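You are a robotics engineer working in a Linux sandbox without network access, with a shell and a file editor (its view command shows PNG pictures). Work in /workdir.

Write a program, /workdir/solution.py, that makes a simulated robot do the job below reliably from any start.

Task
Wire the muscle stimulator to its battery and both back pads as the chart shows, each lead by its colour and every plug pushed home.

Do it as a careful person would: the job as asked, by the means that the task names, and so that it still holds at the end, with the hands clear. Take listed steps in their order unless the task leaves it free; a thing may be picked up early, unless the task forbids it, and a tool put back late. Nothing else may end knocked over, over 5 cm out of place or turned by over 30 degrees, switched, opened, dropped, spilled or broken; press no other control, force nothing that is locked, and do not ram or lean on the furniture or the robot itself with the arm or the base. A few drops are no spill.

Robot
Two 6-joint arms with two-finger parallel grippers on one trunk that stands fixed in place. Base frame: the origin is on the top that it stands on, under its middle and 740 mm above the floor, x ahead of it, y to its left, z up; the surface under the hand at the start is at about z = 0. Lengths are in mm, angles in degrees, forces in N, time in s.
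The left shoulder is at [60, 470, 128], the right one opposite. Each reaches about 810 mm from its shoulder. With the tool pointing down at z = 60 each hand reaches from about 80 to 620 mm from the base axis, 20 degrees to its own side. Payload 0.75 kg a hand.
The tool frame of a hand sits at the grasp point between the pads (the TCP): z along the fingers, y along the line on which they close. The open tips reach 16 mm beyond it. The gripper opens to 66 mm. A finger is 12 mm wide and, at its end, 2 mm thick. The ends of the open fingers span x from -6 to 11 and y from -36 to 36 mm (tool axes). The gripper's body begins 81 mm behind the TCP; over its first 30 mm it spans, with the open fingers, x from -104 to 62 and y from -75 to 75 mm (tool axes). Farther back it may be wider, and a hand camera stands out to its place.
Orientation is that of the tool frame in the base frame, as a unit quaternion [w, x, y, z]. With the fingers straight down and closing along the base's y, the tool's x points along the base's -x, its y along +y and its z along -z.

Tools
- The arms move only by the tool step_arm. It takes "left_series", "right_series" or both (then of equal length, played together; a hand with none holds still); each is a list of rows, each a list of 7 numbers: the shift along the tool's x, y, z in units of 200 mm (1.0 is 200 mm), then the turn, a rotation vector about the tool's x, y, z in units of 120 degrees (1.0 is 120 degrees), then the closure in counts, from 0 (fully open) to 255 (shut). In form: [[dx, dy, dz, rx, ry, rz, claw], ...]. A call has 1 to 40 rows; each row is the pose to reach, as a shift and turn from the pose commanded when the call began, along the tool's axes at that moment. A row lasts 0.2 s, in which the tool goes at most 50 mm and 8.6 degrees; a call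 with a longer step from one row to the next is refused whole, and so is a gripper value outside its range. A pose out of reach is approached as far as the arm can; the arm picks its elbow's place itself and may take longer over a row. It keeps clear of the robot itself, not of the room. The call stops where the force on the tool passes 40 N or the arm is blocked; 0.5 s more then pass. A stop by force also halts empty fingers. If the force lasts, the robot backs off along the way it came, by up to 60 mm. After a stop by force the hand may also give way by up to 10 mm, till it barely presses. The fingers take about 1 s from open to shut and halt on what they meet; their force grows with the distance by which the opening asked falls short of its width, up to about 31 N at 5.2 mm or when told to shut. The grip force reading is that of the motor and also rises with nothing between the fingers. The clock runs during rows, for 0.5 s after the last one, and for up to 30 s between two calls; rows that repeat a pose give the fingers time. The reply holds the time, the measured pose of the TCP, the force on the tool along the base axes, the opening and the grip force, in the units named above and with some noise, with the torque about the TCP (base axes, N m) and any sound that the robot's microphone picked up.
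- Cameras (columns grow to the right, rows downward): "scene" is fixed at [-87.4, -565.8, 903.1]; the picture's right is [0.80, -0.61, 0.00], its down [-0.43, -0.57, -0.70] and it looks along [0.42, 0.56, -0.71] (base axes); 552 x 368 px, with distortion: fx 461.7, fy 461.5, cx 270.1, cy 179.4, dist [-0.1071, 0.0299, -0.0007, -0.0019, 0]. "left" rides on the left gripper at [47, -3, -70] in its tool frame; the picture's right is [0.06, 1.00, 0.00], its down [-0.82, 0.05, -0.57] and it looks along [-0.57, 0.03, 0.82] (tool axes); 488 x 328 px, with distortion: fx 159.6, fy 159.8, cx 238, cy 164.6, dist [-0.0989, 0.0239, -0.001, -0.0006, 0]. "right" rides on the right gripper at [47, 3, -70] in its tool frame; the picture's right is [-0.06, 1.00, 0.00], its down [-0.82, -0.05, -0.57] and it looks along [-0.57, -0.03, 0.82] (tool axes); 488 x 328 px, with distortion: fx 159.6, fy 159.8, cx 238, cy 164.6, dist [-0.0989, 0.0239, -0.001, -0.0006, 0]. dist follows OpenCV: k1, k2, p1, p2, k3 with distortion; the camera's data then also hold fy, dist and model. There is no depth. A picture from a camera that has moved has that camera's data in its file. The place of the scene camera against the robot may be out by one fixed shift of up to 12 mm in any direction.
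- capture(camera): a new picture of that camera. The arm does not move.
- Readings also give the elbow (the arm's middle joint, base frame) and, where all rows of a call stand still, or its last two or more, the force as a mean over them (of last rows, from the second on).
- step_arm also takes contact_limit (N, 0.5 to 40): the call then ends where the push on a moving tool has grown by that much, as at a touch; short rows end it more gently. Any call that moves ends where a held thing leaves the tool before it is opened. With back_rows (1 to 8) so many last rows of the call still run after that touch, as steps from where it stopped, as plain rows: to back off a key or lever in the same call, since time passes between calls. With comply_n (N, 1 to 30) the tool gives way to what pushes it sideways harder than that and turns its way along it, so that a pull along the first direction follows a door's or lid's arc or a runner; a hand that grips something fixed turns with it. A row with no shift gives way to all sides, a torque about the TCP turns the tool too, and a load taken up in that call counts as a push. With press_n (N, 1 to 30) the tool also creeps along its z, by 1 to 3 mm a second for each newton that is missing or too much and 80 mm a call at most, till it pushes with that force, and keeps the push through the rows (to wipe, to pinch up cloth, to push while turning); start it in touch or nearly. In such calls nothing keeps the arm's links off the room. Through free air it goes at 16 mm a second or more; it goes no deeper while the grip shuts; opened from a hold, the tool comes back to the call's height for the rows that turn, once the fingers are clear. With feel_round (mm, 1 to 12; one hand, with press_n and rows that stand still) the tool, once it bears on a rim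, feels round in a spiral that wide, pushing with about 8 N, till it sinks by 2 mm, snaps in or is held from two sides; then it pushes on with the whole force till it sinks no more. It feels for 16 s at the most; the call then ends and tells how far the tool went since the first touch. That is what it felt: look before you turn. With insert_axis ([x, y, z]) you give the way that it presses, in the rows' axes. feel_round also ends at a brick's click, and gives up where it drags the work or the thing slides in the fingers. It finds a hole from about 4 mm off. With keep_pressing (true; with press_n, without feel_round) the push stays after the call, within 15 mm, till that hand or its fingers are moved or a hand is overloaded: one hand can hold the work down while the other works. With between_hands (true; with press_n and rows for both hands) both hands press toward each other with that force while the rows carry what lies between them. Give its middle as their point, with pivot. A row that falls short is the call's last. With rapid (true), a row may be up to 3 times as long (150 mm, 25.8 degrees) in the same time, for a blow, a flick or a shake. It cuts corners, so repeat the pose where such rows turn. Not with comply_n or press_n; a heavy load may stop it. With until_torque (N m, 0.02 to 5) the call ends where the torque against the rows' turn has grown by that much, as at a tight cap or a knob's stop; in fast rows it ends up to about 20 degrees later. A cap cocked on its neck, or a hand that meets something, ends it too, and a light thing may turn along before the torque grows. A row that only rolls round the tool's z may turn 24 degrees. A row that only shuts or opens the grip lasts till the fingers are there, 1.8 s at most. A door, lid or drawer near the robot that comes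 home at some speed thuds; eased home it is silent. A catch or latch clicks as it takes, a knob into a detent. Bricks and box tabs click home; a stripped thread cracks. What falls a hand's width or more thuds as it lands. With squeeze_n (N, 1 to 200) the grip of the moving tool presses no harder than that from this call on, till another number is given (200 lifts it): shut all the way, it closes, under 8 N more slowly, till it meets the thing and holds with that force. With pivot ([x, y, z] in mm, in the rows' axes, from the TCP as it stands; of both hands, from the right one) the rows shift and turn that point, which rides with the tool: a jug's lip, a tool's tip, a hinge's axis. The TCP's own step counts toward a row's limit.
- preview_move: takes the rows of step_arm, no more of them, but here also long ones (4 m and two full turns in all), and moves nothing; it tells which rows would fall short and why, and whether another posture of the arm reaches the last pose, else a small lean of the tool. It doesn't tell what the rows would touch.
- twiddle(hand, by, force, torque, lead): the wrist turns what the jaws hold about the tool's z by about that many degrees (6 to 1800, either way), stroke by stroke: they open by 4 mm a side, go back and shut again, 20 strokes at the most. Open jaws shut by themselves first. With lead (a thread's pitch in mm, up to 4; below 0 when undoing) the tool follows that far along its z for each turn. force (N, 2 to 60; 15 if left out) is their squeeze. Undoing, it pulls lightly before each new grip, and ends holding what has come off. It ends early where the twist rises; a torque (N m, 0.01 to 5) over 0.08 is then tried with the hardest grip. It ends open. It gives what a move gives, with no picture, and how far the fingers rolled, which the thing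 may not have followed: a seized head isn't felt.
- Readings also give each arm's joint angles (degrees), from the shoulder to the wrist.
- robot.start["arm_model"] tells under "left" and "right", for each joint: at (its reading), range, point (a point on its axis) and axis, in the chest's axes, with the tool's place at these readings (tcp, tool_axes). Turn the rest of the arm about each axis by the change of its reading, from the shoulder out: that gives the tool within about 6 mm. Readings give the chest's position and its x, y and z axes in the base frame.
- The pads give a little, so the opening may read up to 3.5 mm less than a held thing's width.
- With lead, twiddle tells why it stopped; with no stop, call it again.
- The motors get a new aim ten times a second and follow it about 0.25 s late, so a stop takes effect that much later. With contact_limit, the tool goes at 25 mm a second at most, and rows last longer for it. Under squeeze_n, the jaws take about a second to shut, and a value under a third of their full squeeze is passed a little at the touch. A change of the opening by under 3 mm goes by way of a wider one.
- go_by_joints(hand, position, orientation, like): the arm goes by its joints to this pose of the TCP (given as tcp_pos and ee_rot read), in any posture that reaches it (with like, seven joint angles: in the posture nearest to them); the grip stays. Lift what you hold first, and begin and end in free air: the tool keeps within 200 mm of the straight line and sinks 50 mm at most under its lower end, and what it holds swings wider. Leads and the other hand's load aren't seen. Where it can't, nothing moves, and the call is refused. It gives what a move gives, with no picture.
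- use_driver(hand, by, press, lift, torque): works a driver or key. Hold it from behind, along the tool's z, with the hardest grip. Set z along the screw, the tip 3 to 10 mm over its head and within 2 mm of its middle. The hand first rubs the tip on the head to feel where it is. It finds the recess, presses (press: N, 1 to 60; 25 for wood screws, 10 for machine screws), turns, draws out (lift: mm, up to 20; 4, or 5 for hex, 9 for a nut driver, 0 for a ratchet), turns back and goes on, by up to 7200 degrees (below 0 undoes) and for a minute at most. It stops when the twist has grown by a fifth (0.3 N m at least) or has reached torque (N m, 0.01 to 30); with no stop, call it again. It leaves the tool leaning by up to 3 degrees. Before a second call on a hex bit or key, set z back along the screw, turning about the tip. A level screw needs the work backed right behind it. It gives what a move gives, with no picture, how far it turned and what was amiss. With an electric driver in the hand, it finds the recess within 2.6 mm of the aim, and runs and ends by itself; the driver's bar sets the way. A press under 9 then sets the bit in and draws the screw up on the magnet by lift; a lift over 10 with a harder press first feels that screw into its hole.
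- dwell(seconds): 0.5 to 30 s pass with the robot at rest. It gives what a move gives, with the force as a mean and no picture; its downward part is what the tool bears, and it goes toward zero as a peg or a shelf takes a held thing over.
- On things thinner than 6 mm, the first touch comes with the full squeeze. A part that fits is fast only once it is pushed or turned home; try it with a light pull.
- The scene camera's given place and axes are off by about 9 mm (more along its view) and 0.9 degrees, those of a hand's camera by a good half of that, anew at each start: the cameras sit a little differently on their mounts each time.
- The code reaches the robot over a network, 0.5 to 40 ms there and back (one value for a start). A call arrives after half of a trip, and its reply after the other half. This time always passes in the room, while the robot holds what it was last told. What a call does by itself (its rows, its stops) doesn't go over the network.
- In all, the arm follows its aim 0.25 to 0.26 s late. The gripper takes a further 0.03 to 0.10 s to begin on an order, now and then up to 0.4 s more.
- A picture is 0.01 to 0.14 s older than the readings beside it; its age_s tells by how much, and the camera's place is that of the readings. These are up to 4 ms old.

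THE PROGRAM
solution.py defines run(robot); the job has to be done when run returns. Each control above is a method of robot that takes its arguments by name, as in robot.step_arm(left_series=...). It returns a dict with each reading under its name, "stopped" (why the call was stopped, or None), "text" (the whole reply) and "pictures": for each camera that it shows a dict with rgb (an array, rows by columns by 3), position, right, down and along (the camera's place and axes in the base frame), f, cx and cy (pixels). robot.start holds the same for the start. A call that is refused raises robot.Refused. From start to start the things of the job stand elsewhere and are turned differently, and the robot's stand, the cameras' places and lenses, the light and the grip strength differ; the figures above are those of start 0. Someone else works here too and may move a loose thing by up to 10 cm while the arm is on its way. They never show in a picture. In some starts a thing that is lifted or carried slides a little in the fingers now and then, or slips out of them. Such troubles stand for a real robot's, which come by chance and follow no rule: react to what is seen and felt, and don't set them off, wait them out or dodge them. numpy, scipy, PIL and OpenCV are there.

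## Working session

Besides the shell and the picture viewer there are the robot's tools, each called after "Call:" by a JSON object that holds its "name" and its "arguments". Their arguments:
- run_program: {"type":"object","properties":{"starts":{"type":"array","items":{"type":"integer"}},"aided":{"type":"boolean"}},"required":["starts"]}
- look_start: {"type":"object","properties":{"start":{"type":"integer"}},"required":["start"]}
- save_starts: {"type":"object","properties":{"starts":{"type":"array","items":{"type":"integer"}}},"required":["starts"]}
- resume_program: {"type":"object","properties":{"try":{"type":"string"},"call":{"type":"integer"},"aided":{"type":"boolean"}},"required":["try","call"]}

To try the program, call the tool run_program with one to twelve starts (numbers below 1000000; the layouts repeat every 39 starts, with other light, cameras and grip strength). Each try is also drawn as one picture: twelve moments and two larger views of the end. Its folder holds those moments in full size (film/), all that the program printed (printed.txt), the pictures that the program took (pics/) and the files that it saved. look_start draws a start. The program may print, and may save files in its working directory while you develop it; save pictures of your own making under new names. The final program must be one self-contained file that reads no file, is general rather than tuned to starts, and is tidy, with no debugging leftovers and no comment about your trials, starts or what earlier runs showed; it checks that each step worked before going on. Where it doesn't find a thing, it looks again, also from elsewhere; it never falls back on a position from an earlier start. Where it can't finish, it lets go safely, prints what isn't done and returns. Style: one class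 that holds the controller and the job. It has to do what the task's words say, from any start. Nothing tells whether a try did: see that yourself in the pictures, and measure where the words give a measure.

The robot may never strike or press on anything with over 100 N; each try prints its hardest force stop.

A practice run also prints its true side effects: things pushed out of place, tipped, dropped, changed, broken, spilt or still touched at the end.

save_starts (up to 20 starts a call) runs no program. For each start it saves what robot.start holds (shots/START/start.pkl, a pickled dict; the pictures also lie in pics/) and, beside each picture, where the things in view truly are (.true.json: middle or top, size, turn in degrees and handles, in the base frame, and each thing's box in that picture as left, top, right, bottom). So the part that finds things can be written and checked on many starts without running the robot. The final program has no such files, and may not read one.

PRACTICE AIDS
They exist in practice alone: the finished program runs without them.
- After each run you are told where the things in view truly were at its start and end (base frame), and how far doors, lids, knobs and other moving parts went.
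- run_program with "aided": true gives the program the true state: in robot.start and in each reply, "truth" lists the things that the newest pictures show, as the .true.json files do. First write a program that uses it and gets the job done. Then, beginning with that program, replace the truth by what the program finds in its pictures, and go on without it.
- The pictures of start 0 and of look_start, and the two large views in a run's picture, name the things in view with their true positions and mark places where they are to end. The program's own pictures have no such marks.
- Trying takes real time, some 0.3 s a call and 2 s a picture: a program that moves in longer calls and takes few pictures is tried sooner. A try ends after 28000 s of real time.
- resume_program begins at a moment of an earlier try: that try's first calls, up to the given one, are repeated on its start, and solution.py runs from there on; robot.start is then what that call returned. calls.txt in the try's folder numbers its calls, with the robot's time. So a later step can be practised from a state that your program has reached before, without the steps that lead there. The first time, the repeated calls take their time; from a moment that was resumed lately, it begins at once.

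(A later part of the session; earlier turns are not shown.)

```bash
cd /workdir; cat src/g_job.py src/z_run.py; cat dev/x3.py; ./mk.sh x3
```

```text
    # ------------------------------------------------------------------ the job

    def read_chart(self, views):
        """The colour of the wire that the chart draws to each socket."""
        points = self.apply(self.face("chart"), [[(across + aside, row, 0) for _, _, across in SOCKETS.values()]
                                                 for aside in (0, -13, 13) for row in CHART_WIRE_ROWS])
        inks = np.zeros((len(SOCKETS), 3))
        for view in views:
            picture = np.dstack([view.rgb, self.open_pixels(view)])
            wire, left, right = self.flatten(view, picture, points).reshape(3, -1, len(SOCKETS), 4).mean(1)
            paper = (left + right)[:, :3] / 2 + 1
            shown = (wire[:, 3] * left[:, 3] * right[:, 3] > 0.99) & (abs(left - right)[:, 1] < 0.15 * paper[:, 1])
            inks += shown[:, None] * (1 - wire[:, :3] / paper)
        likeness = inks @ np.transpose(list(INKS.values())) / (np.linalg.norm(inks, axis=1, keepdims=True) + 1e-6)
        choice = linear_sum_assignment(np.repeat(likeness, 2, axis=1), maximize=True)[1]
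        return {socket: list(INKS)[column // 2] for socket, column in zip(SOCKETS, choice)}

    def note_plugs(self, view, colours):
        """Updates the list of loose plugs from a picture, and gives those that it shows."""
        found = self.find_plugs(view, colours)
        eye = self.camera(view)[:3, 3]
        for socket in self.filled:
            seated = self.seat(socket)[:3, 3]
            behind = eye + (seated - eye) * (TABLE + PLUG_RADIUS - eye[2]) / (seated[2] - eye[2])
            found = [plug for plug in found
                     if plug.colour != self.wiring[socket] or np.linalg.norm(plug.place - behind) > 30]
        for plug in found:
            same = [other for other in self.plugs
                    if other.colour == plug.colour and np.linalg.norm(other.place - plug.place) < 30]
            if all(self.merit(plug) > self.merit(other) - 0.1 or plug.range < 180 for other in same):
                self.plugs = [other for other in self.plugs if not any(other is twin for twin in same)] + [plug]
        return found

    @staticmethod
    def merit(plug):
        return plug.score - plug.range / 1500

    def empty_sockets(self, colour):
        return [socket for socket in SOCKETS if self.wiring[socket] == colour and socket not in self.filled]

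    def loose_plugs(self, colour):
        """The likeliest sightings of a lead's loose plugs, from left to right."""
        plugs = sorted((plug for plug in self.plugs if plug.colour == colour), key=self.merit, reverse=True)
        return sorted(plugs[:len(self.empty_sockets(colour))], key=lambda plug: -plug.place[1])

    def scan(self, colours):
        """Looks over the table with both hands until the loose plugs of these colours are seen well."""
        for arm in self.arms:
            arm.opening = FULL_OPENING
            self.park(arm)
        self.scans += 1
        shift = np.array([0, 25, -15, 20, 0]) * (self.scans % 3 - 1)
        for pair in zip(SCAN_STATIONS + shift, np.roll(SCAN_STATIONS, 3, axis=0) + shift):
            for view in self.look_from([pair]):
                self.note_plugs(view, [colour for colour in TINTS if self.empty_sockets(colour)])
            if all(sum(plug.score > 0.62 for plug in self.loose_plugs(colour)) == len(self.empty_sockets(colour))
                   for colour in colours):
                return

    def refresh_devices(self, view, owner):
        """Updates the devices' places from a picture. True if this one was seen well."""
        for wide in (False, True):
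            if wide:
                sightings = [place for name, place in self.search_devices(view) if name == owner]
                view.seen = [(mark, pixel) for mark, pixel in view.seen if mark.owner == owner]
                if not sightings:
                    return False
            before, place = self.places[owner].copy(), self.places[owner]
            for reach, spread in ((0 if wide else 8, 2), (4, 0.5), (3, 0.15)):
                if reach:
                    self.match_marks(view, reach, [owner, "chart"])
                self.adjust([view], [(place, before, [40, 40, 0.2] if wide else [5, 5, 0.05])], spread)
            errors = self.mark_errors(view) if view.seen else []
            if sum(mark.owner == owner and np.linalg.norm(error) < 0.6
                   for (mark, _), error in zip(view.seen, errors)) >= 2:
                return True
            place[:] = before
        return False

    def find_device(self, arm, socket):
        """Measures the place of a socket's device anew."""
        owner, along, _ = SOCKETS[socket]
        beside = 26 * (np.sign(along) or arm.sign)
        for station in ((70, beside, 125, 28), (120, beside, 140, 45), (170, 50, 170, 45), (200, -60, 170, 45)):
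            if self.refresh_devices(self.look_at(arm, self.socket_place(socket)[0], *station), owner):
                return
        raise self.Setback(f"the {owner} is not to be seen")

    def plug_offset(self, view, socket):
        """How far the plug in a socket stands out of its home and to the left of it, or None if none is seen."""
        seat = self.seat(socket)
        offsets = np.mgrid[-8:14:0.3, -9:9.1:0.5].reshape(2, -1).T
        scores = self.edge_scores(view, self.camera(view),
                                  [seat @ self.pose([-gap, aside, 0], np.eye(3)) for gap, aside in offsets])
        best = np.argmax(scores - 0.01 * abs(offsets[:, 1]))
        return offsets[best] if scores[best] > 0.13 else None

    def is_home(self, offset):
        gap, aside = offset
        return -3.3 < gap < (3.3 if self.snapped else 1.7) and abs(aside) < 1.9

    def inspect(self, arm, socket):
        """The offset of the plug in a socket, or None if it is empty. When in doubt, looks from other sides."""
        arm.opening, offsets = FULL_OPENING, []
        hole = next(mark for mark in self.marks if mark.socket == socket and mark.kind == "hole")
        for station in ((50, 0, 125, 25), (70, 30 * arm.sign, 130, 35), (130, -25, 140, 40)):
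            view = self.look_at(arm, self.socket_place(socket)[0], *station)
            if self.refresh_devices(view, SOCKETS[socket][0]):
                offset = self.plug_offset(view, socket)
                if offset is not None:
                    if self.is_home(offset):
                        return offset
                    offsets.append(offset)
                if self.match_mark(view, self.camera(view), hole, 3) is not None:
                    return None
        if offsets:
            return np.median(offsets, axis=0)
        return np.zeros(2) if self.snapped else None

    def make_sure(self, arm, socket):
        """Checks that a plug is home. One that is not is pushed on, and drawn out if that does not help."""
        for pushed in (False, True, True):
            offset, roll = self.inspect(arm, socket), self.roll_for(arm, socket)
            if offset is None:
                self.filled.discard(socket)
                raise self.Setback(f"no {self.wiring[socket]} plug is seen in socket {socket}")
            if self.is_home(offset):
                self.home.add(socket)
                return
            if roll is None:
                break
            self.take_again(arm, socket, roll, *offset)
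            if pushed and self.back_out(arm, socket):
                self.filled.discard(socket)
                break
            self.push(arm, socket, roll)
            self.leave_plug(arm)
        raise self.Setback(f"the plug for socket {socket} is not home")

    def review(self):
        """Checks all the plugs that are in."""
        self.popped = False
        for socket in SOCKETS:
            if socket in self.filled:
                self.snapped = socket in self.home
                self.home.discard(socket)
                self.attempt(self.make_sure, self.left if self.socket_place(socket)[0][1] > 0 else self.right, socket)

    def plug_for(self, socket):
        """The loose plug that belongs into a socket, or None if it has not been seen."""
        sockets, plugs = self.empty_sockets(self.wiring[socket]), self.loose_plugs(self.wiring[socket])
        return plugs[min(sockets.index(socket), len(plugs) - 1)] if plugs else None

    def turn_of(self, socket):
        """The lower, the sooner a socket is served, so that finished leads do not come to lie on loose plugs.

        The stimulator's sockets go first, beginning with the lead that lies nearest to it. Of the others,
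        those wait from which the cable would hang near another loose plug, above all the black one,
        which is hard to see and holds the lightest device.
        """
        colour, mouth, plug = self.wiring[socket], self.socket_place(socket)[0], self.plug_for(socket)
        if SOCKETS[socket][0] == "stimulator" or plug is None:
            return plug is None, -self.lanes[colour]
        span = next(self.socket_place(other)[0][1] - mouth[1] for other in SOCKETS
                    if self.wiring[other] == colour and other != socket)
        bulge = max(0.375 * (CABLE_LENGTH - abs(span)), 0.8 * (mouth[0] - 50 - plug.place[0]))
        part = np.linspace(0, 1, 20)
        cable = mouth[:2] + np.column_stack([-20 - (30 + bulge) * part * (2 - part), 200 * np.sign(span) * part ** 2])
        gaps = [np.linalg.norm(cable - other.place[:2], axis=1).min()
                for tint in TINTS if tint != colour for other in self.loose_plugs(tint)]
        return True, -min(gaps + [60]) - self.lanes[colour] / 20 + 20 * (colour == "black")

    def serve(self, socket):
        """Does one step for a socket: its plug goes in, or to where it can be taken for that."""
        colour = self.wiring[socket]
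        if len(self.loose_plugs(colour)) < len(self.empty_sockets(colour)):
            self.scan([colour])
        plug = self.plug_for(socket)
        if plug is None:
            raise self.Setback(f"no loose {colour} plug is to be seen")
        way = self.choose_way(self.handles(self.close_in(plug, socket), socket), socket)
        if way is None or not self.servers(socket):
            raise self.Setback(f"the {colour} plug or socket {socket} is out of reach")
        self.take(way, socket)
        if way.direct:
            self.plug_in(way.arm, socket)
            self.make_sure(way.arm, socket)
        else:
            self.lay_down(way.arm)

    def free_hands(self):
        """After a setback: lays down what is held, and lifts the hands."""
        for arm in self.arms:
            if arm.held and self.width(arm) > 0.6:
                try:
                    self.lay_down(arm)
                except self.Setback:
                    self.rise(arm)
                    spot = [self.front() - 150, arm.sign * max(arm.sign * self.tool(arm)[1, 3], 0)]
                    self.move(arm, self.pose([*spot, TRAVEL_HEIGHT], self.attitude()), step=25)
                    self.move(arm, self.pose([*spot, TABLE + 30], self.attitude()), step=12, free=False)
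            if arm.held:
                self.let_go(arm)
            self.rise(arm)

    def attempt(self, step, *arguments):
        try:
            step(*arguments)
        except (self.Setback, self.robot.Refused) as setback:
            print(f"Setback: {setback}.")
            self.free_hands()

    def prepare(self):
        """Finds the devices, reads the chart and finds the leads."""
        views = self.survey()
        self.wiring = self.read_chart(views)
        for view in views:
            self.note_plugs(view, TINTS)
        self.scan(TINTS)
        self.lanes = {colour: np.mean([plug.place[0] for plug in self.loose_plugs(colour)] or [0]) for colour in TINTS}

    def work(self):
        """Serves the sockets until a last check finds them all filled, or their tries are used up."""
        steps, reviewed, rescanned = dict.fromkeys(SOCKETS, 0), False, False
        while True:
            due = [socket for socket in SOCKETS if socket not in self.filled and steps[socket] < 12]
            socket = min(due, key=lambda socket: (steps[socket] // 6, self.turn_of(socket)), default=None)
            if self.popped or not due:
                if reviewed and not due:
                    break
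                self.review()
                reviewed = True
            elif not rescanned and SOCKETS[socket][0] != "stimulator":
                self.plugs, rescanned = [], True
                self.scan(TINTS)
            else:
                steps[socket], reviewed = steps[socket] + 1, False
                self.attempt(self.serve, socket)

    def run(self):
        """Does the job and, however that ends, lets go, clears the hands and tells what is left."""
        try:
            self.prepare()
            self.work()
        except Exception as trouble:
            print(f"Giving up: {trouble}.")
        self.free_hands()
        for arm in self.arms:
            self.park(arm)
        missing = [socket for socket in SOCKETS if socket not in self.home]
        print(f"Not done: no plug is home in {', '.join(missing)}." if missing else "All ten plugs are home.")


def run(robot):
    Wiring(robot).run()
def experiment(L):
    Traced(L).run()
```

Call:
{"name": "run_program", "arguments": {"starts": [119,142,143,144,145,146,147,148,149,150,151,152], "aided": false}}

```text
start 119: the program ran to its end; ended at 605 s after 565 calls; force stops 0; side effects: none; picture: runs/028_start119/film.png
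truly, at the start (base frame, mm): green lead middle [218.0, 43.0, 3.0]; green plug middle [211.0, 307.0, 8.0], turned 2.0 degrees; green plug middle [225.0, -221.0, 8.0], turned -179.0 degrees; red lead middle [239.0, -106.0, 3.0]; red plug middle [243.0, 158.0, 8.0], turned 0.0 degrees; red plug middle [232.0, -370.0, 8.0], turned 178.0 degrees; black lead middle [283.0, 17.0, 3.0]; black plug middle [275.0, 279.0, 8.0], turned 2.0 degrees; black plug middle [289.0, -245.0, 8.0], turned -179.0 degrees; blue lead middle [332.0, -54.0, 3.0]; blue plug middle [333.0, 210.0, 8.0], turned 179.0 degrees; blue plug middle [333.0, -318.0, 8.0], turned 1.0 degrees; yellow lead middle [378.0, -53.0, 3.0]; yellow plug middle [371.0, 211.0, 8.0], turned -179.0 degrees; yellow plug middle [388.0, -316.0, 8.0], turned 3.0 degrees; battery box middle [485.0, 128.0, 40.0], turned -90.0 degrees
truly, at the end (base frame, mm): green lead middle [293.0, -199.0, 26.0]; green plug middle [423.0, -104.0, 40.0], turned 90.0 degrees; green plug middle [422.0, -325.0, 40.0], turned -91.0 degrees; red lead middle [292.0, 115.0, 17.0]; red plug middle [419.0, 228.0, 40.0], turned 95.0 degrees; red plug middle [423.0, -8.0, 40.0], turned -97.0 degrees; black lead middle [293.0, 63.0, 15.0]; black plug middle [420.0, 127.0, 40.0], turned -85.0 degrees; black plug middle [422.0, 40.0, 40.0], turned -92.0 degrees; blue lead middle [300.0, -170.0, 18.0]; blue plug middle [423.0, -152.0, 40.0], turned -90.0 degrees; blue plug middle [423.0, -265.0, 40.0], turned -90.0 degrees; yellow lead middle [358.0, 80.0, 16.0]; yellow plug middle [411.0, 287.0, 40.0], turned 98.0 degrees; yellow plug middle [423.0, -56.0, 40.0], turned 90.0 degrees; ridged roller middle [295.0, -474.0, 24.0], turned -90.0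 degrees
All ten plugs are home.

start 142: the program ran to its end; ended at 626 s after 587 calls; force stops 0; side effects: none; picture: runs/028_start142/film.png
truly, at the start (base frame, mm): green lead middle [198.0, 242.0, 3.0]; green plug middle [218.0, 505.0, 8.0], turned -4.0 degrees; green plug middle [176.0, -21.0, 8.0], turned 175.0 degrees; red lead middle [236.0, 31.0, 3.0]; red plug middle [185.0, 291.0, 8.0], turned 11.0 degrees; red plug middle [285.0, -228.0, 8.0], turned -167.0 degrees; black lead middle [262.0, 235.0, 3.0]; black plug middle [284.0, 496.0, 8.0], turned -4.0 degrees; black plug middle [240.0, -25.0, 8.0], turned 174.0 degrees; blue lead middle [282.0, 107.0, 3.0]; blue plug middle [308.0, 366.0, 8.0], turned 162.0 degrees; blue plug middle [313.0, -153.0, 8.0], turned 17.0 degrees; yellow lead middle [318.0, 203.0, 3.0]; yellow plug middle [321.0, 467.0, 8.0], turned 179.0 degrees; yellow plug middle [316.0, -61.0, 8.0], turned 0.0 degrees; cork pad middle [405.0, -430.0, 14.0], turned -90.0 degrees
truly, at the end (base frame, mm): green lead middle [275.0, -4.0, 22.0]; green plug middle [373.0, 37.0, 40.0], turned 84.0 degrees; green plug middle [373.0, -168.0, 40.0], turned -92.0 degrees; red lead middle [256.0, 229.0, 19.0]; red plug middle [372.0, 381.0, 40.0], turned 90.0 degrees; red plug middle [374.0, 133.0, 40.0], turned 90.0 degrees; black lead middle [241.0, 202.0, 18.0]; black plug middle [371.0, 279.0, 40.0], turned -90.0 degrees; black plug middle [371.0, 181.0, 40.0], turned -88.0 degrees; blue lead middle [272.0, -1.0, 24.0]; blue plug middle [373.0, -11.0, 40.0], turned 87.0 degrees; blue plug middle [373.0, -108.0, 40.0], turned 90.0 degrees; yellow lead middle [270.0, 262.0, 15.0]; yellow plug middle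 [374.0, 440.0, 40.0], turned -89.0 degrees; yellow plug middle [374.0, 85.0, 40.0], turned -94.0 degrees; ball roller middle [245.0, -437.0, 24.0], turned -90.0 degrees
All ten plugs are home.

start 143: the program ran to its end; ended at 878 s after 864 calls; force stops 0; side effects: none; picture: runs/028_start143/film.png
truly, at the start (base frame, mm): green lead middle [166.0, 15.0, 3.0]; green plug middle [144.0, 278.0, 8.0], turned 5.0 degrees; green plug middle [185.0, -248.0, 8.0], turned -177.0 degrees; red lead middle [283.0, -127.0, 3.0]; red plug middle [258.0, 136.0, 8.0], turned 134.0 degrees; red plug middle [309.0, -390.0, 8.0], turned 170.0 degrees; black lead middle [351.0, 93.0, 3.0]; black plug middle [387.0, 351.0, 8.0], turned -8.0 degrees; black plug middle [307.0, -162.0, 8.0], turned 176.0 degrees; blue lead middle [337.0, -57.0, 3.0]; blue plug middle [308.0, 204.0, 8.0], turned -168.0 degrees; blue plug middle [319.0, -317.0, 8.0], turned -8.0 degrees; yellow lead middle [316.0, 32.0, 3.0]; yellow plug middle [340.0, 284.0, 8.0], turned 176.0 degrees; yellow plug middle [323.0, -223.0, 8.0], turned -11.0 degrees; battery box middle [478.0, 128.0, 40.0], turned -86.0 degrees
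truly, at the end (base frame, mm): green lead middle [291.0, -203.0, 24.0]; green plug middle [423.0, -104.0, 40.0], turned 90.0 degrees; green plug middle [418.0, -322.0, 40.0], turned -83.0 degrees; red lead middle [306.0, 94.0, 19.0]; red plug middle [423.0, 242.0, 40.0], turned 90.0 degrees; red plug middle [423.0, -8.0, 40.0], turned 69.0 degrees; black lead middle [314.0, 79.0, 19.0]; black plug middle [420.0, 128.0, 39.0], turned -94.0 degrees; black plug middle [421.0, 40.0, 40.0], turned -90.0 degrees; blue lead middle [344.0, -134.0, 19.0]; blue plug middle [424.0, -152.0, 40.0], turned 90.0 degrees; blue plug middle [409.0, -262.0, 40.0], turned 94.0 degrees; yellow lead middle [325.0, 111.0, 12.0]; yellow plug middle [423.0, 302.0, 40.0], turned -88.0 degrees; yellow plug middle [423.0, -56.0, 40.0], turned 93.0 degrees; ridged roller middle [295.0, -474.0, 24.0], turned -90.0 degrees
Setback: no red plug is seen in socket B.
All ten plugs are home.

start 144: the program ran to its end; ended at 624 s after 580 calls; force stops 0; side effects: none; picture: runs/028_start144/film.png
truly, at the start (base frame, mm): green lead middle [197.0, 27.0, 3.0]; green plug middle [215.0, 290.0, 8.0], turned -3.0 degrees; green plug middle [177.0, -236.0, 8.0], turned 175.0 degrees; red lead middle [252.0, -45.0, 3.0]; red plug middle [252.0, 219.0, 8.0], turned 129.0 degrees; red plug middle [251.0, -309.0, 8.0], turned 163.0 degrees; black lead middle [306.0, 36.0, 3.0]; black plug middle [301.0, 297.0, 8.0], turned 2.0 degrees; black plug middle [309.0, -226.0, 8.0], turned 180.0 degrees; blue lead middle [375.0, -89.0, 3.0]; blue plug middle [396.0, 174.0, 8.0], turned 175.0 degrees; blue plug middle [356.0, -352.0, 8.0], turned -3.0 degrees; yellow lead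 middle [356.0, -6.0, 3.0]; yellow plug middle [363.0, 258.0, 8.0], turned 178.0 degrees; yellow plug middle [351.0, -270.0, 8.0], turned 0.0 degrees; battery box middle [482.0, 130.0, 40.0], turned -86.0 degrees
truly, at the end (base frame, mm): green lead middle [276.0, -183.0, 19.0]; green plug middle [391.0, -99.0, 40.0], turned -90.0 degrees; green plug middle [412.0, -310.0, 40.0], turned -87.0 degrees; red lead middle [290.0, 102.0, 17.0]; red plug middle [420.0, 240.0, 40.0], turned 93.0 degrees; red plug middle [392.0, -3.0, 40.0], turned -76.0 degrees; black lead middle [304.0, 56.0, 18.0]; black plug middle [421.0, 130.0, 40.0], turned 89.0 degrees; black plug middle [389.0, 45.0, 40.0], turned -90.0 degrees; blue lead middle [337.0, -156.0, 20.0]; blue plug middle [391.0, -147.0, 40.0], turned 90.0 degrees; blue plug middle [408.0, -250.0, 40.0], turned -76.0 degrees; yellow lead middle [299.0, 116.0, 14.0]; yellow plug middle [417.0, 299.0, 40.0], turned -86.0 degrees; yellow plug middle [391.0, -51.0, 40.0], turned -91.0 degrees; ridged roller middle [295.0, -474.0, 24.0], turned -90.0 degrees
All ten plugs are home.

start 145: the program ran to its end; ended at 522 s after 487 calls; force stops 0; side effects: none; picture: runs/028_start145/film.png
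truly, at the start (base frame, mm): green lead middle [235.0, 144.0, 3.0]; green plug middle [250.0, 404.0, 8.0], turned -5.0 degrees; green plug middle [194.0, -109.0, 8.0], turned 157.0 degrees; red lead middle [224.0, -57.0, 3.0]; red plug middle [321.0, 171.0, 8.0], turned -37.0 degrees; red plug middle [206.0, -313.0, 8.0], turned 177.0 degrees; black lead middle [359.0, 181.0, 3.0]; black plug middle [405.0, 438.0, 8.0], turned 170.0 degrees; black plug middle [291.0, -68.0, 8.0], turned -31.0 degrees; blue lead middle [320.0, -90.0, 3.0]; blue plug middle [343.0, 172.0, 8.0], turned 171.0 degrees; blue plug middle [305.0, -354.0, 8.0], turned -2.0 degrees; yellow lead middle [386.0, 89.0, 3.0]; yellow plug middle [400.0, 352.0, 8.0], turned 176.0 degrees; yellow plug middle [373.0, -175.0, 8.0], turned -2.0 degrees; battery box middle [470.0, 170.0, 40.0], turned -90.0 degrees
truly, at the end (base frame, mm): green lead middle [289.0, -139.0, 17.0]; green plug middle [418.0, -58.0, 40.0], turned -86.0 degrees; green plug middle [421.0, -258.0, 40.0], turned -88.0 degrees; red lead middle [290.0, 162.0, 15.0]; red plug middle [423.0, 280.0, 40.0], turned 81.0 degrees; red plug middle [414.0, 38.0, 40.0], turned -89.0 degrees; black lead middle [340.0, 173.0, 17.0]; black plug middle [406.0, 170.0, 40.0], turned -92.0 degrees; black plug middle [410.0, 86.0, 40.0], turned 87.0 degrees; blue lead middle [296.0, -124.0, 17.0]; blue plug middle [419.0, -106.0, 40.0], turned -88.0 degrees; blue plug middle [419.0, -198.0, 40.0], turned -89.0 degrees; yellow lead middle [324.0, 161.0, 15.0]; yellow plug middle [422.0, 340.0, 40.0], turned 89.0 degrees; yellow plug middle [416.0, -10.0, 40.0], turned 94.0 degrees; ridged roller middle [295.0, -424.0, 24.0], turned -90.0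 degrees
All ten plugs are home.

start 146: the program ran to its end; ended at 656 s after 627 calls; force stops 0; side effects: none; picture: runs/028_start146/film.png
truly, at the start (base frame, mm): green lead middle [183.0, 120.0, 3.0]; green plug middle [193.0, 381.0, 8.0], turned 2.0 degrees; green plug middle [173.0, -139.0, 8.0], turned 165.0 degrees; red lead middle [208.0, -2.0, 4.0]; red plug middle [238.0, -264.0, 8.0], turned -166.0 degrees; black lead middle [263.0, 87.0, 3.0]; black plug middle [269.0, 347.0, 8.0], turned -179.0 degrees; black plug middle [194.0, -154.0, 8.0], turned -40.0 degrees; blue lead middle [304.0, 15.0, 3.0]; blue plug middle [329.0, 278.0, 8.0], turned 174.0 degrees; blue plug middle [280.0, -248.0, 8.0], turned -6.0 degrees; yellow lead middle [372.0, 132.0, 3.0]; yellow plug middle [363.0, 396.0, 8.0], turned -179.0 degrees; yellow plug middle [383.0, -132.0, 8.0], turned 3.0 degrees; muscle stimulator middle [477.0, 46.0, 43.0], turned -89.0 degrees; left back pad middle [474.0, 371.0, 48.0], turned -84.0 degrees
truly, at the end (base frame, mm): green lead middle [315.0, -45.0, 20.0]; green plug middle [423.0, -1.0, 40.0], turned -85.0 degrees; green plug middle [418.0, -206.0, 40.0], turned -94.0 degrees; red lead middle [308.0, 177.0, 19.0]; red plug middle [422.0, 95.0, 40.0], turned 90.0 degrees; black lead middle [290.0, 209.0, 17.0]; black plug middle [419.0, 228.0, 40.0], turned 91.0 degrees; black plug middle [422.0, 143.0, 40.0], turned 89.0 degrees; blue lead middle [319.0, -35.0, 19.0]; blue plug middle [423.0, -49.0, 40.0], turned -89.0 degrees; blue plug middle [421.0, -146.0, 40.0], turned -93.0 degrees; yellow lead middle [326.0, 226.0, 12.0]; yellow plug middle [424.0, 47.0, 40.0], turned 97.0 degrees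; smooth roller middle [295.0, -430.0, 24.0], turned -90.0 degrees; ridged roller middle [295.0, -374.0, 24.0], turned -90.0 degrees; short roller rest middle [295.0, -430.0, 16.0], turned -90.0 degrees
Setback: the red plug is not where it was seen.
All ten plugs are home.

start 147: the program ran to its end; ended at 480 s after 479 calls; force stops 0; side effects: none; picture: runs/028_start147/film.png
truly, at the start (base frame, mm): green lead middle [208.0, 225.0, 3.0]; green plug middle [265.0, 482.0, 8.0], turned -12.0 degrees; green plug middle [142.0, -29.0, 8.0], turned 161.0 degrees; red lead middle [162.0, 91.0, 3.0]; red plug middle [204.0, 351.0, 8.0], turned -9.0 degrees; red plug middle [117.0, -170.0, 8.0], turned 170.0 degrees; black lead middle [252.0, 138.0, 3.0]; black plug middle [268.0, 397.0, 8.0], turned 170.0 degrees; black plug middle [253.0, -122.0, 8.0], turned -3.0 degrees; blue lead middle [241.0, 40.0, 3.0]; blue plug middle [292.0, 294.0, 8.0], turned 169.0 degrees; blue plug middle [222.0, -220.0, 8.0], turned -6.0 degrees; yellow lead middle [311.0, 68.0, 3.0]; yellow plug middle [305.0, 332.0, 8.0], turned -179.0 degrees; yellow plug middle [319.0, -196.0, 8.0], turned 3.0 degrees; left back pad middle [420.0, 360.0, 48.0], turned -85.0 degrees
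truly, at the end (base frame, mm): green lead middle [263.0, -59.0, 20.0]; green plug middle [374.0, -4.0, 40.0], turned -88.0 degrees; green plug middle [365.0, -216.0, 40.0], turned -86.0 degrees; red lead middle [255.0, 169.0, 18.0]; red plug middle [361.0, 325.0, 40.0], turned 93.0 degrees; red plug middle [374.0, 92.0, 40.0], turned -90.0 degrees; black lead middle [284.0, 168.0, 17.0]; black plug middle [371.0, 229.0, 40.0], turned 50.0 degrees; black plug middle [372.0, 140.0, 40.0], turned 87.0 degrees; blue lead middle [237.0, -73.0, 16.0]; blue plug middle [374.0, -52.0, 40.0], turned -84.0 degrees; blue plug middle [359.0, -157.0, 40.0], turned -85.0 degrees; yellow lead middle [315.0, 180.0, 20.0]; yellow plug middle [355.0, 385.0, 40.0], turned 97.0 degrees; yellow plug middle [374.0, 44.0, 40.0], turned 89.0 degrees; smooth roller middle [245.0, -430.0, 24.0], turned -90.0 degrees
All ten plugs are home.

start 148: the program ran to its end; ended at 625 s after 580 calls; force stops 0; side effects: none; picture: runs/028_start148/film.png
truly, at the start (base frame, mm): green lead middle [213.0, -4.0, 3.0]; green plug middle [208.0, 259.0, 8.0], turned 2.0 degrees; green plug middle [217.0, -268.0, 8.0], turned -180.0 degrees; red lead middle [271.0, -50.0, 3.0]; red plug middle [268.0, 214.0, 8.0], turned 129.0 degrees; red plug middle [274.0, -314.0, 8.0], turned 165.0 degrees; black lead middle [327.0, 88.0, 4.0]; black plug middle [338.0, 348.0, 8.0], turned -2.0 degrees; black plug middle [303.0, -170.0, 8.0], turned 170.0 degrees; blue lead middle [330.0, -83.0, 3.0]; blue plug middle [334.0, 178.0, 8.0], turned -171.0 degrees; blue plug middle [326.0, -346.0, 8.0], turned 1.0 degrees; yellow lead middle [387.0, -34.0, 3.0]; yellow plug middle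 [387.0, 230.0, 8.0], turned 179.0 degrees; yellow plug middle [390.0, -298.0, 8.0], turned 1.0 degrees; battery box middle [485.0, 178.0, 40.0], turned -90.0 degrees
truly, at the end (base frame, mm): green lead middle [282.0, -152.0, 17.0]; green plug middle [418.0, -58.0, 40.0], turned -85.0 degrees; red lead middle [294.0, 150.0, 15.0]; red plug middle [410.0, 297.0, 40.0], turned 82.0 degrees; red plug middle [409.0, 37.0, 40.0], turned -85.0 degrees; black lead middle [298.0, 110.0, 24.0]; black plug middle [421.0, 178.0, 40.0], turned -77.0 degrees; black plug middle [402.0, 85.0, 40.0], turned -85.0 degrees; blue lead middle [311.0, -107.0, 19.0]; blue plug middle [421.0, -106.0, 40.0], turned 91.0 degrees; blue plug middle [406.0, -205.0, 40.0], turned -88.0 degrees; yellow lead middle [356.0, 151.0, 18.0]; yellow plug middle [417.0, 356.0, 40.0], turned 83.0 degrees; yellow plug middle [414.0, -10.0, 40.0], turned 95.0 degrees; ridged roller middle [295.0, -424.0, 24.0], turned -90.0 degrees; smooth roller middle [295.0, -480.0, 24.0], turned -90.0 degrees
All ten plugs are home.

start 149: the program ran to its end; ended at 563 s after 525 calls; force stops 0; side effects: none; picture: runs/028_start149/film.png
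truly, at the start (base frame, mm): green lead middle [187.0, 102.0, 3.0]; green plug middle [170.0, 365.0, 8.0], turned 6.0 degrees; green plug middle [213.0, -160.0, 8.0], turned -170.0 degrees; red lead middle [242.0, -58.0, 3.0]; red plug middle [260.0, 196.0, 8.0], turned -22.0 degrees; red plug middle [282.0, -318.0, 8.0], turned -170.0 degrees; black lead middle [283.0, 72.0, 3.0]; black plug middle [271.0, 334.0, 8.0], turned 3.0 degrees; black plug middle [292.0, -189.0, 8.0], turned -179.0 degrees; blue lead middle [358.0, -36.0, 3.0]; blue plug middle [334.0, 226.0, 8.0], turned -175.0 degrees; blue plug middle [398.0, -297.0, 8.0], turned 8.0 degrees; yellow lead middle [378.0, 68.0, 3.0]; yellow plug middle [363.0, 332.0, 8.0], turned -174.0 degrees; yellow plug middle [411.0, -193.0, 8.0], turned 18.0 degrees; left back pad middle [465.0, 317.0, 48.0], turned -87.0 degrees
truly, at the end (base frame, mm): green lead middle [293.0, -141.0, 16.0]; green plug middle [424.0, -54.0, 40.0], turned -89.0 degrees; green plug middle [423.0, -260.0, 40.0], turned -92.0 degrees; red lead middle [288.0, 164.0, 15.0]; red plug middle [406.0, 287.0, 40.0], turned -89.0 degrees; red plug middle [424.0, 42.0, 40.0], turned -91.0 degrees; black lead middle [319.0, 112.0, 17.0]; black plug middle [419.0, 177.0, 40.0], turned 88.0 degrees; black plug middle [421.0, 90.0, 40.0], turned -91.0 degrees; blue lead middle [347.0, -91.0, 16.0]; blue plug middle [424.0, -102.0, 40.0], turned 90.0 degrees; blue plug middle [423.0, -200.0, 40.0], turned 90.0 degrees; yellow lead middle [354.0, 142.0, 17.0]; yellow plug middle [405.0, 347.0, 40.0], turned -90.0 degrees; yellow plug middle [424.0, -6.0, 40.0], turned 90.0 degrees; ridged roller middle [295.0, -424.0, 24.0], turned -90.0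 degrees
All ten plugs are home.

start 150: the program ran to its end; ended at 560 s after 518 calls; force stops 0; side effects: none; picture: runs/028_start150/film.png
truly, at the start (base frame, mm): green lead middle [162.0, 41.0, 3.0]; green plug middle [137.0, -222.0, 8.0], turned 174.0 degrees; red lead middle [221.0, -97.0, 3.0]; red plug middle [179.0, 164.0, 8.0], turned 14.0 degrees; red plug middle [220.0, -359.0, 8.0], turned 174.0 degrees; black lead middle [265.0, -3.0, 3.0]; black plug middle [271.0, 258.0, 8.0], turned -3.0 degrees; black plug middle [320.0, -254.0, 8.0], turned -150.0 degrees; blue lead middle [332.0, 56.0, 3.0]; blue plug middle [342.0, 320.0, 8.0], turned 177.0 degrees; blue plug middle [324.0, -208.0, 8.0], turned -1.0 degrees; yellow lead middle [407.0, 35.0, 3.0]; yellow plug middle [406.0, 299.0, 8.0], turned 179.0 degrees; yellow plug middle [409.0, -229.0, 8.0], turned 1.0 degrees; battery box middle [468.0, 175.0, 40.0], turned -95.0 degrees; left back pad middle [485.0, 307.0, 48.0], turned -89.0 degrees
truly, at the end (base frame, mm): green lead middle [293.0, -137.0, 16.0]; green plug middle [422.0, -53.0, 40.0], turned -90.0 degrees; green plug middle [423.0, -260.0, 40.0], turned -92.0 degrees; red lead middle [294.0, 171.0, 18.0]; red plug middle [423.0, 276.0, 40.0], turned 88.0 degrees; red plug middle [423.0, 43.0, 40.0], turned -93.0 degrees; black lead middle [290.0, 102.0, 17.0]; black plug middle [404.0, 180.0, 40.0], turned -94.0 degrees; black plug middle [421.0, 90.0, 39.0], turned -90.0 degrees; blue lead middle [320.0, -97.0, 17.0]; blue plug middle [423.0, -101.0, 40.0], turned 90.0 degrees; blue plug middle [423.0, -200.0, 40.0], turned 90.0 degrees; yellow lead middle [353.0, 137.0, 16.0]; yellow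 plug middle [421.0, 336.0, 40.0], turned -93.0 degrees; yellow plug middle [422.0, -5.0, 40.0], turned 90.0 degrees; ridged roller middle [295.0, -424.0, 24.0], turned -90.0 degrees
All ten plugs are home.

start 151: the program ran to its end; ended at 641 s after 629 calls; force stops 0; side effects: none; picture: runs/028_start151/film.png
truly, at the start (base frame, mm): green lead middle [140.0, 91.0, 3.0]; green plug middle [112.0, 353.0, 8.0], turned 7.0 degrees; green plug middle [166.0, -172.0, 8.0], turned -175.0 degrees; red lead middle [208.0, -11.0, 3.0]; red plug middle [185.0, 252.0, 8.0], turned 6.0 degrees; red plug middle [230.0, -274.0, 8.0], turned -175.0 degrees; black lead middle [233.0, 148.0, 3.0]; black plug middle [251.0, 409.0, 8.0], turned -3.0 degrees; black plug middle [190.0, -109.0, 8.0], turned 166.0 degrees; blue lead middle [266.0, 62.0, 3.0]; blue plug middle [268.0, 324.0, 8.0], turned 179.0 degrees; blue plug middle [271.0, -200.0, 8.0], turned -6.0 degrees; yellow lead middle [297.0, 136.0, 3.0]; yellow plug middle [322.0, 394.0, 8.0], turned 172.0 degrees; yellow plug middle [249.0, -117.0, 8.0], turned -5.0 degrees; ball roller middle [245.0, -487.0, 24.0], turned -90.0 degrees
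truly, at the end (base frame, mm): green lead middle [247.0, -73.0, 18.0]; green plug middle [372.0, -4.0, 40.0], turned 87.0 degrees; green plug middle [363.0, -211.0, 40.0], turned -29.0 degrees; red lead middle [241.0, 212.0, 17.0]; red plug middle [352.0, 337.0, 40.0], turned 88.0 degrees; red plug middle [373.0, 92.0, 40.0], turned -90.0 degrees; black lead middle [255.0, 187.0, 18.0]; black plug middle [367.0, 219.0, 39.0], turned -89.0 degrees; black plug middle [371.0, 140.0, 40.0], turned 89.0 degrees; blue lead middle [316.0, -51.0, 18.0]; blue plug middle [373.0, -52.0, 40.0], turned -88.0 degrees; blue plug middle [359.0, -151.0, 40.0], turned 94.0 degrees; yellow lead middle [286.0, 193.0, 15.0]; yellow plug middle [353.0, 397.0, 40.0], turned -91.0 degrees; yellow plug middle [373.0, 44.0, 40.0], turned 93.0 degrees; smooth roller middle [245.0, -430.0, 24.0], turned -90.0 degrees
Setback: another lead was caught in the fingers.
Setback: the green plug is not in the fingers.
Setback: another lead was caught in the fingers.
All ten plugs are home.

start 152: the program ran to its end; ended at 630 s after 600 calls; force stops 0; side effects: none; picture: runs/028_start152/film.png
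truly, at the start (base frame, mm): green lead middle [194.0, 15.0, 3.0]; green plug middle [185.0, 279.0, 8.0], turned 3.0 degrees; green plug middle [200.0, -249.0, 8.0], turned -179.0 degrees; red lead middle [262.0, -10.0, 3.0]; red plug middle [237.0, 253.0, 8.0], turned 134.0 degrees; red plug middle [288.0, -273.0, 8.0], turned 169.0 degrees; black lead middle [318.0, 119.0, 3.0]; black plug middle [340.0, 379.0, 8.0], turned -4.0 degrees; black plug middle [299.0, -142.0, 8.0], turned 176.0 degrees; blue lead middle [342.0, -25.0, 3.0]; blue plug middle [297.0, 235.0, 8.0], turned -169.0 degrees; blue plug middle [365.0, -287.0, 8.0], turned 8.0 degrees; yellow lead middle [376.0, 66.0, 3.0]; yellow plug middle [389.0, 329.0, 8.0], turned 176.0 degrees; yellow plug middle [364.0, -198.0, 8.0], turned -2.0 degrees; muscle stimulator middle [467.0, -4.0, 43.0], turned -91.0 degrees
truly, at the end (base frame, mm): green lead middle [274.0, -140.0, 19.0]; green plug middle [405.0, -51.0, 40.0], turned -91.0 degrees; green plug middle [402.0, -263.0, 40.0], turned -88.0 degrees; red lead middle [299.0, 136.0, 18.0]; red plug middle [416.0, 275.0, 40.0], turned 89.0 degrees; red plug middle [406.0, 45.0, 40.0], turned -91.0 degrees; black lead middle [332.0, 107.0, 17.0]; black plug middle [420.0, 178.0, 40.0], turned 90.0 degrees; black plug middle [405.0, 93.0, 40.0], turned 89.0 degrees; blue lead middle [320.0, -85.0, 18.0]; blue plug middle [404.0, -99.0, 40.0], turned 89.0 degrees; blue plug middle [401.0, -204.0, 40.0], turned 88.0 degrees; yellow lead middle [352.0, 135.0, 15.0]; yellow plug middle [416.0, 335.0, 40.0], turned -91.0 degrees; yellow plug middle [405.0, -3.0, 40.0], turned 86.0 degrees; ridged roller middle [295.0, -424.0, 24.0], turned -90.0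 degrees
All ten plugs are home.
```

```bash
cd /workdir; cat dev/pic.py; grep -n "" runs/028_start143/notes.txt | tail -90 | cut -c1-170
```

```text
# pic.py cols scale run:call ...
from off import *
logs={}; ims=[]; cols=int(sys.argv[1]); k=float(sys.argv[2])
for a in sys.argv[3:]:
    if ':' in a: run,a=a.split(':')
    if run not in logs: logs[run]=getlog(run)
    i=max(c for c in caps(logs[run]) if c<=int(a))
    im=cv2.resize(cv2.imread(logs[run][i][2]['file'])[::-1,::-1],None,fx=k,fy=k,interpolation=cv2.INTER_CUBIC)
    cv2.putText(im,f'{run}:{i}',(3,14),0,0.5,(0,255,255)); ims.append(im)
while len(ims)%cols: ims.append(0*ims[0])
cv2.imwrite('/workdir/v/a.png',np.vstack([np.hstack(ims[j:j+cols]) for j in range(0,len(ims),cols)]))
743:[776 1800s]   follow False [0. 0. 0.]
744:[777 1802s]   settle 1 [-0.68  0.2  -1.49]
745:[778 1803s]   grip [  0.92 -12.38] [-2.2  0.  -6. ] 0.28 14.1
746:[778 1803s]   follow False [0. 0. 0.]
747:[779 1805s]   settle 1 [0.79 0.26 1.18]
748:[780 1806s]   grip [  0.92 -12.38] [-2.1  0.  -4. ] 0.3 14.1
749:[780 1806s]   follow False [0. 0. 0.]
750:[783 1811s]   settle 3 [0.4  0.77 0.05]
751:[783 1811s] push B left 0 slack 2.92 [ 0.  0. -2.]
752:[784 1812s]     f 0.0 [-4.6  0.  -1.6] [ 0.1 -0.1] [-7  3  0]
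753:[785 1814s]     f 0.8 [-4.1  0.2 -1.8] [-0.4 -0.3] [-9  3 -1]
754:[786 1815s]     f 1.7 [-4.   0.3 -1.8] [-0.3 -0.3] [-8  2 -5]
755:[787 1816s]     f 2.9 [-3.8  0.4 -1.7] [-0.3 -0.3] [-8  0 -5]
756:[788 1817s]     f 4.1 [1.8 0.8 1.5] [-0.8  0.9] [-4 -2 -6]
757:[789 1819s]     f 2.1 [3.2 0.6 0.4] [-0.5  0.3] [-13   4   1]
758:[790 1821s]     f 2.9 [ 4.7  0.6 -0.4] [-0.8  0.2] [-16   4   1]
759:[791 1823s]     f 3.6 [ 7.   0.4 -0.7] [-1.   0.1] [-12   2   0]
760:[792 1824s] step_arm SAYS ['heard: snap']
761:[792 1824s]     f 3.7 [ 7.8  0.4 -0.3] [-1.2  0.3] [-13   2   0]
762:[793 1826s]     f 0.0 [ 8.   0.3 -0.1] [-1.1  0.3] [ 3  0 -3]
763:[793 1826s] PUSHED B True True top 4.08
764:[797 1830s]   refresh left pad False [0. 0. 0.] 1
765:[799 1832s]   refresh left pad True [ 5.69 -1.92  0.82] 2
766:[799 1832s] GAP B [0.4 0. ]
767:[799 1832s] checkpoint  799
768:[799 1832s] == NEXT OUT ['black(370,355 h57 s0.91 c0.0)']
769:[801 1835s]   saw black(369,349 h57 s0.85 c0.0)
770:[801 1835s] take black(369,349 h57) barrel 0 crowd 0.0 apart left True 0 15 0
771:[802 1836s]   settle 1 [-0.23 -0.43 -0.75]
772:[803 1837s]   saw black(368,346 h57 s0.93 c0.0)
773:[804 1838s]   settle 1 [ 1.03 -0.66  0.37]
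774:[806 1841s]   closed 13.9 33.4 [366.38 344.69  22.52] [-0.5, -0.8, 3.6] 200
775:[808 1848s]   grip [  0.5  -12.72] [-0.66 -4.24 -0.5 ] 0.34 13.9
776:[808 1848s]   snags [0 0 0 0 0] False
777:[810 1859s]   refresh battery False [0. 0. 0.] 0
778:[812 1865s]   refresh battery True [ 0.19 -0.31 -0.76] 3
779:[814 1876s]   settle 1 [0.06 2.06 2.18]
780:[815 1876s]   grip [  0.5  -12.72] [-2.9  0.  -8.5] 0.26 13.9
781:[815 1876s]   follow True [1.9  1.55 2.33]
782:[816 1881s]   settle 1 [1.15 0.98 0.4 ]
783:[817 1882s]   grip [  0.5  -12.72] [-2.8  0.  -8. ] 0.22 13.9
784:[817 1882s]   follow True [ 0.08 -0.47  0.15]
785:[818 1884s]   settle 1 [-0.07  0.69  0.29]
786:[819 1885s]   grip [  0.5  -12.72] [-2.03 -0.65  0.  ] 0.17 13.9
787:[819 1885s]   follow True [0.75 0.1  0.09]
788:[820 1889s]   settle 1 [ 0.69  0.41 -0.91]
789:[820 1889s] push OUT left 0 slack 11.24 [0. 0. 0.]
790:[821 1891s]     f 0.0 [-3.4  0.2  2.1] [ 0.1 -0.2] [-6  6  0]
791:[822 1893s]     f 0.1 [-0.6 -1.3  1. ] [-0.1  0.1] [-5  5  0]
792:[823 1896s]     f 0.0 [-0.1 -1.5 -1.2] [-0.2  0. ] [-1 -1  2]
793:[824 1899s]     f 0.4 [1.4 0.5 1.3] [-0.  -0.4] [-5  4 -2]
794:[825 1901s]     f 0.6 [ 3.4  0.5 -0.5] [-0.2  0.1] [-2  0  5]
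795:[826 1904s]     f 0.7 [ 4.   0.5 -2.2] [ 0.2 -0.4] [-13  11   1]
796:[827 1905s]     f 1.2 [ 4.2  0.5 -2.3] [ 0.  -0.3] [ 2 -6  1]
797:[828 1907s]     f 1.8 [ 4.3  0.5 -2.4] [-0.4 -0.1] [ 0 -7  0]
798:[829 1909s]     f 2.6 [ 6.4  0.  -0.2] [-0.6  0.4] [-9  2 -5]
799:[830 1911s]     f 2.7 [ 7.6 -0.8 -1.6] [-1.   0.6] [-14   7  -2]
800:[831 1914s]     f 3.3 [ 9.9 -1.5  0.8] [-1.5  0.7] [-6  0 -6]
801:[832 1916s]     f 3.3 [11.   0.4 -2. ] [-1.9  0.9] [-1 -8  2]
802:[833 1918s]     f 3.9 [12.5  3.5 -1.3] [-2.1  0.6] [-19  10  -2]
803:[834 1920s]     f 4.3 [15.   3.3 -1.7] [-2.4  0.7] [-19   9   0]
804:[835 1923s] step_arm SAYS ['heard: snap']
805:[835 1923s]     f 4.3 [16.5  3.2 -1.8] [-3.1  0.7] [-14   2   0]
806:[836 1925s]     f 0.0 [16.5  3.2 -0.5] [-3.2  0.5] [0 0 0]
807:[836 1925s] PUSHED OUT True True top 4.33
808:[840 1930s]   refresh battery True [ 1.64 -0.76 -0.04] 3
809:[840 1931s] GAP OUT [0.7 0. ]
810:[840 1931s] checkpoint  840
811:[840 1931s] == REVIEW
812:[842 1933s]   refresh left pad True [ 0.87  2.49 -0.37] 2
813:[842 1933s] GAP A [1.3 0. ]
814:[844 1935s]   refresh left pad True [-0.49 -2.44  0.31] 2
815:[844 1935s] GAP B [0.7 0. ]
816:[846 1938s]   refresh battery True [ 0.12 -0.19  0.41] 3
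817:[846 1938s] GAP OUT [1.3 0. ]
818:[848 1940s]   refresh stimulator True [0.19 0.37 0.23] 3
819:[848 1941s] GAP POWER [ 0.1 -0.5]
820:[851 1947s]   refresh stimulator True [-0.92 -0.4   0.02] 3
821:[851 1948s] GAP 1 [0.7 0. ]
822:[853 1950s]   refresh stimulator True [ 0.48 -0.25  0.04] 2
823:[853 1950s] GAP 2 [1. 0.]
824:[855 1952s]   refresh stimulator True [ 0.28  0.   -0.08] 2
825:[855 1953s] GAP 3 [0.7 0. ]
826:[857 1955s]   refresh stimulator True [-0.1  -0.3   0.16] 3
827:[857 1955s] GAP 4 [-0.2  0. ]
828:[859 1958s]   refresh right pad False [0. 0. 0.] 0
829:[861 1960s]   refresh right pad True [-0.67  0.71 -0.02] 2
830:[861 1960s] GAP C [-0.2  0. ]
831:[863 1962s]   refresh right pad True [ 0.42 -0.6  -0.11] 2
832:[863 1962s] GAP D [1.3 0. ]
```

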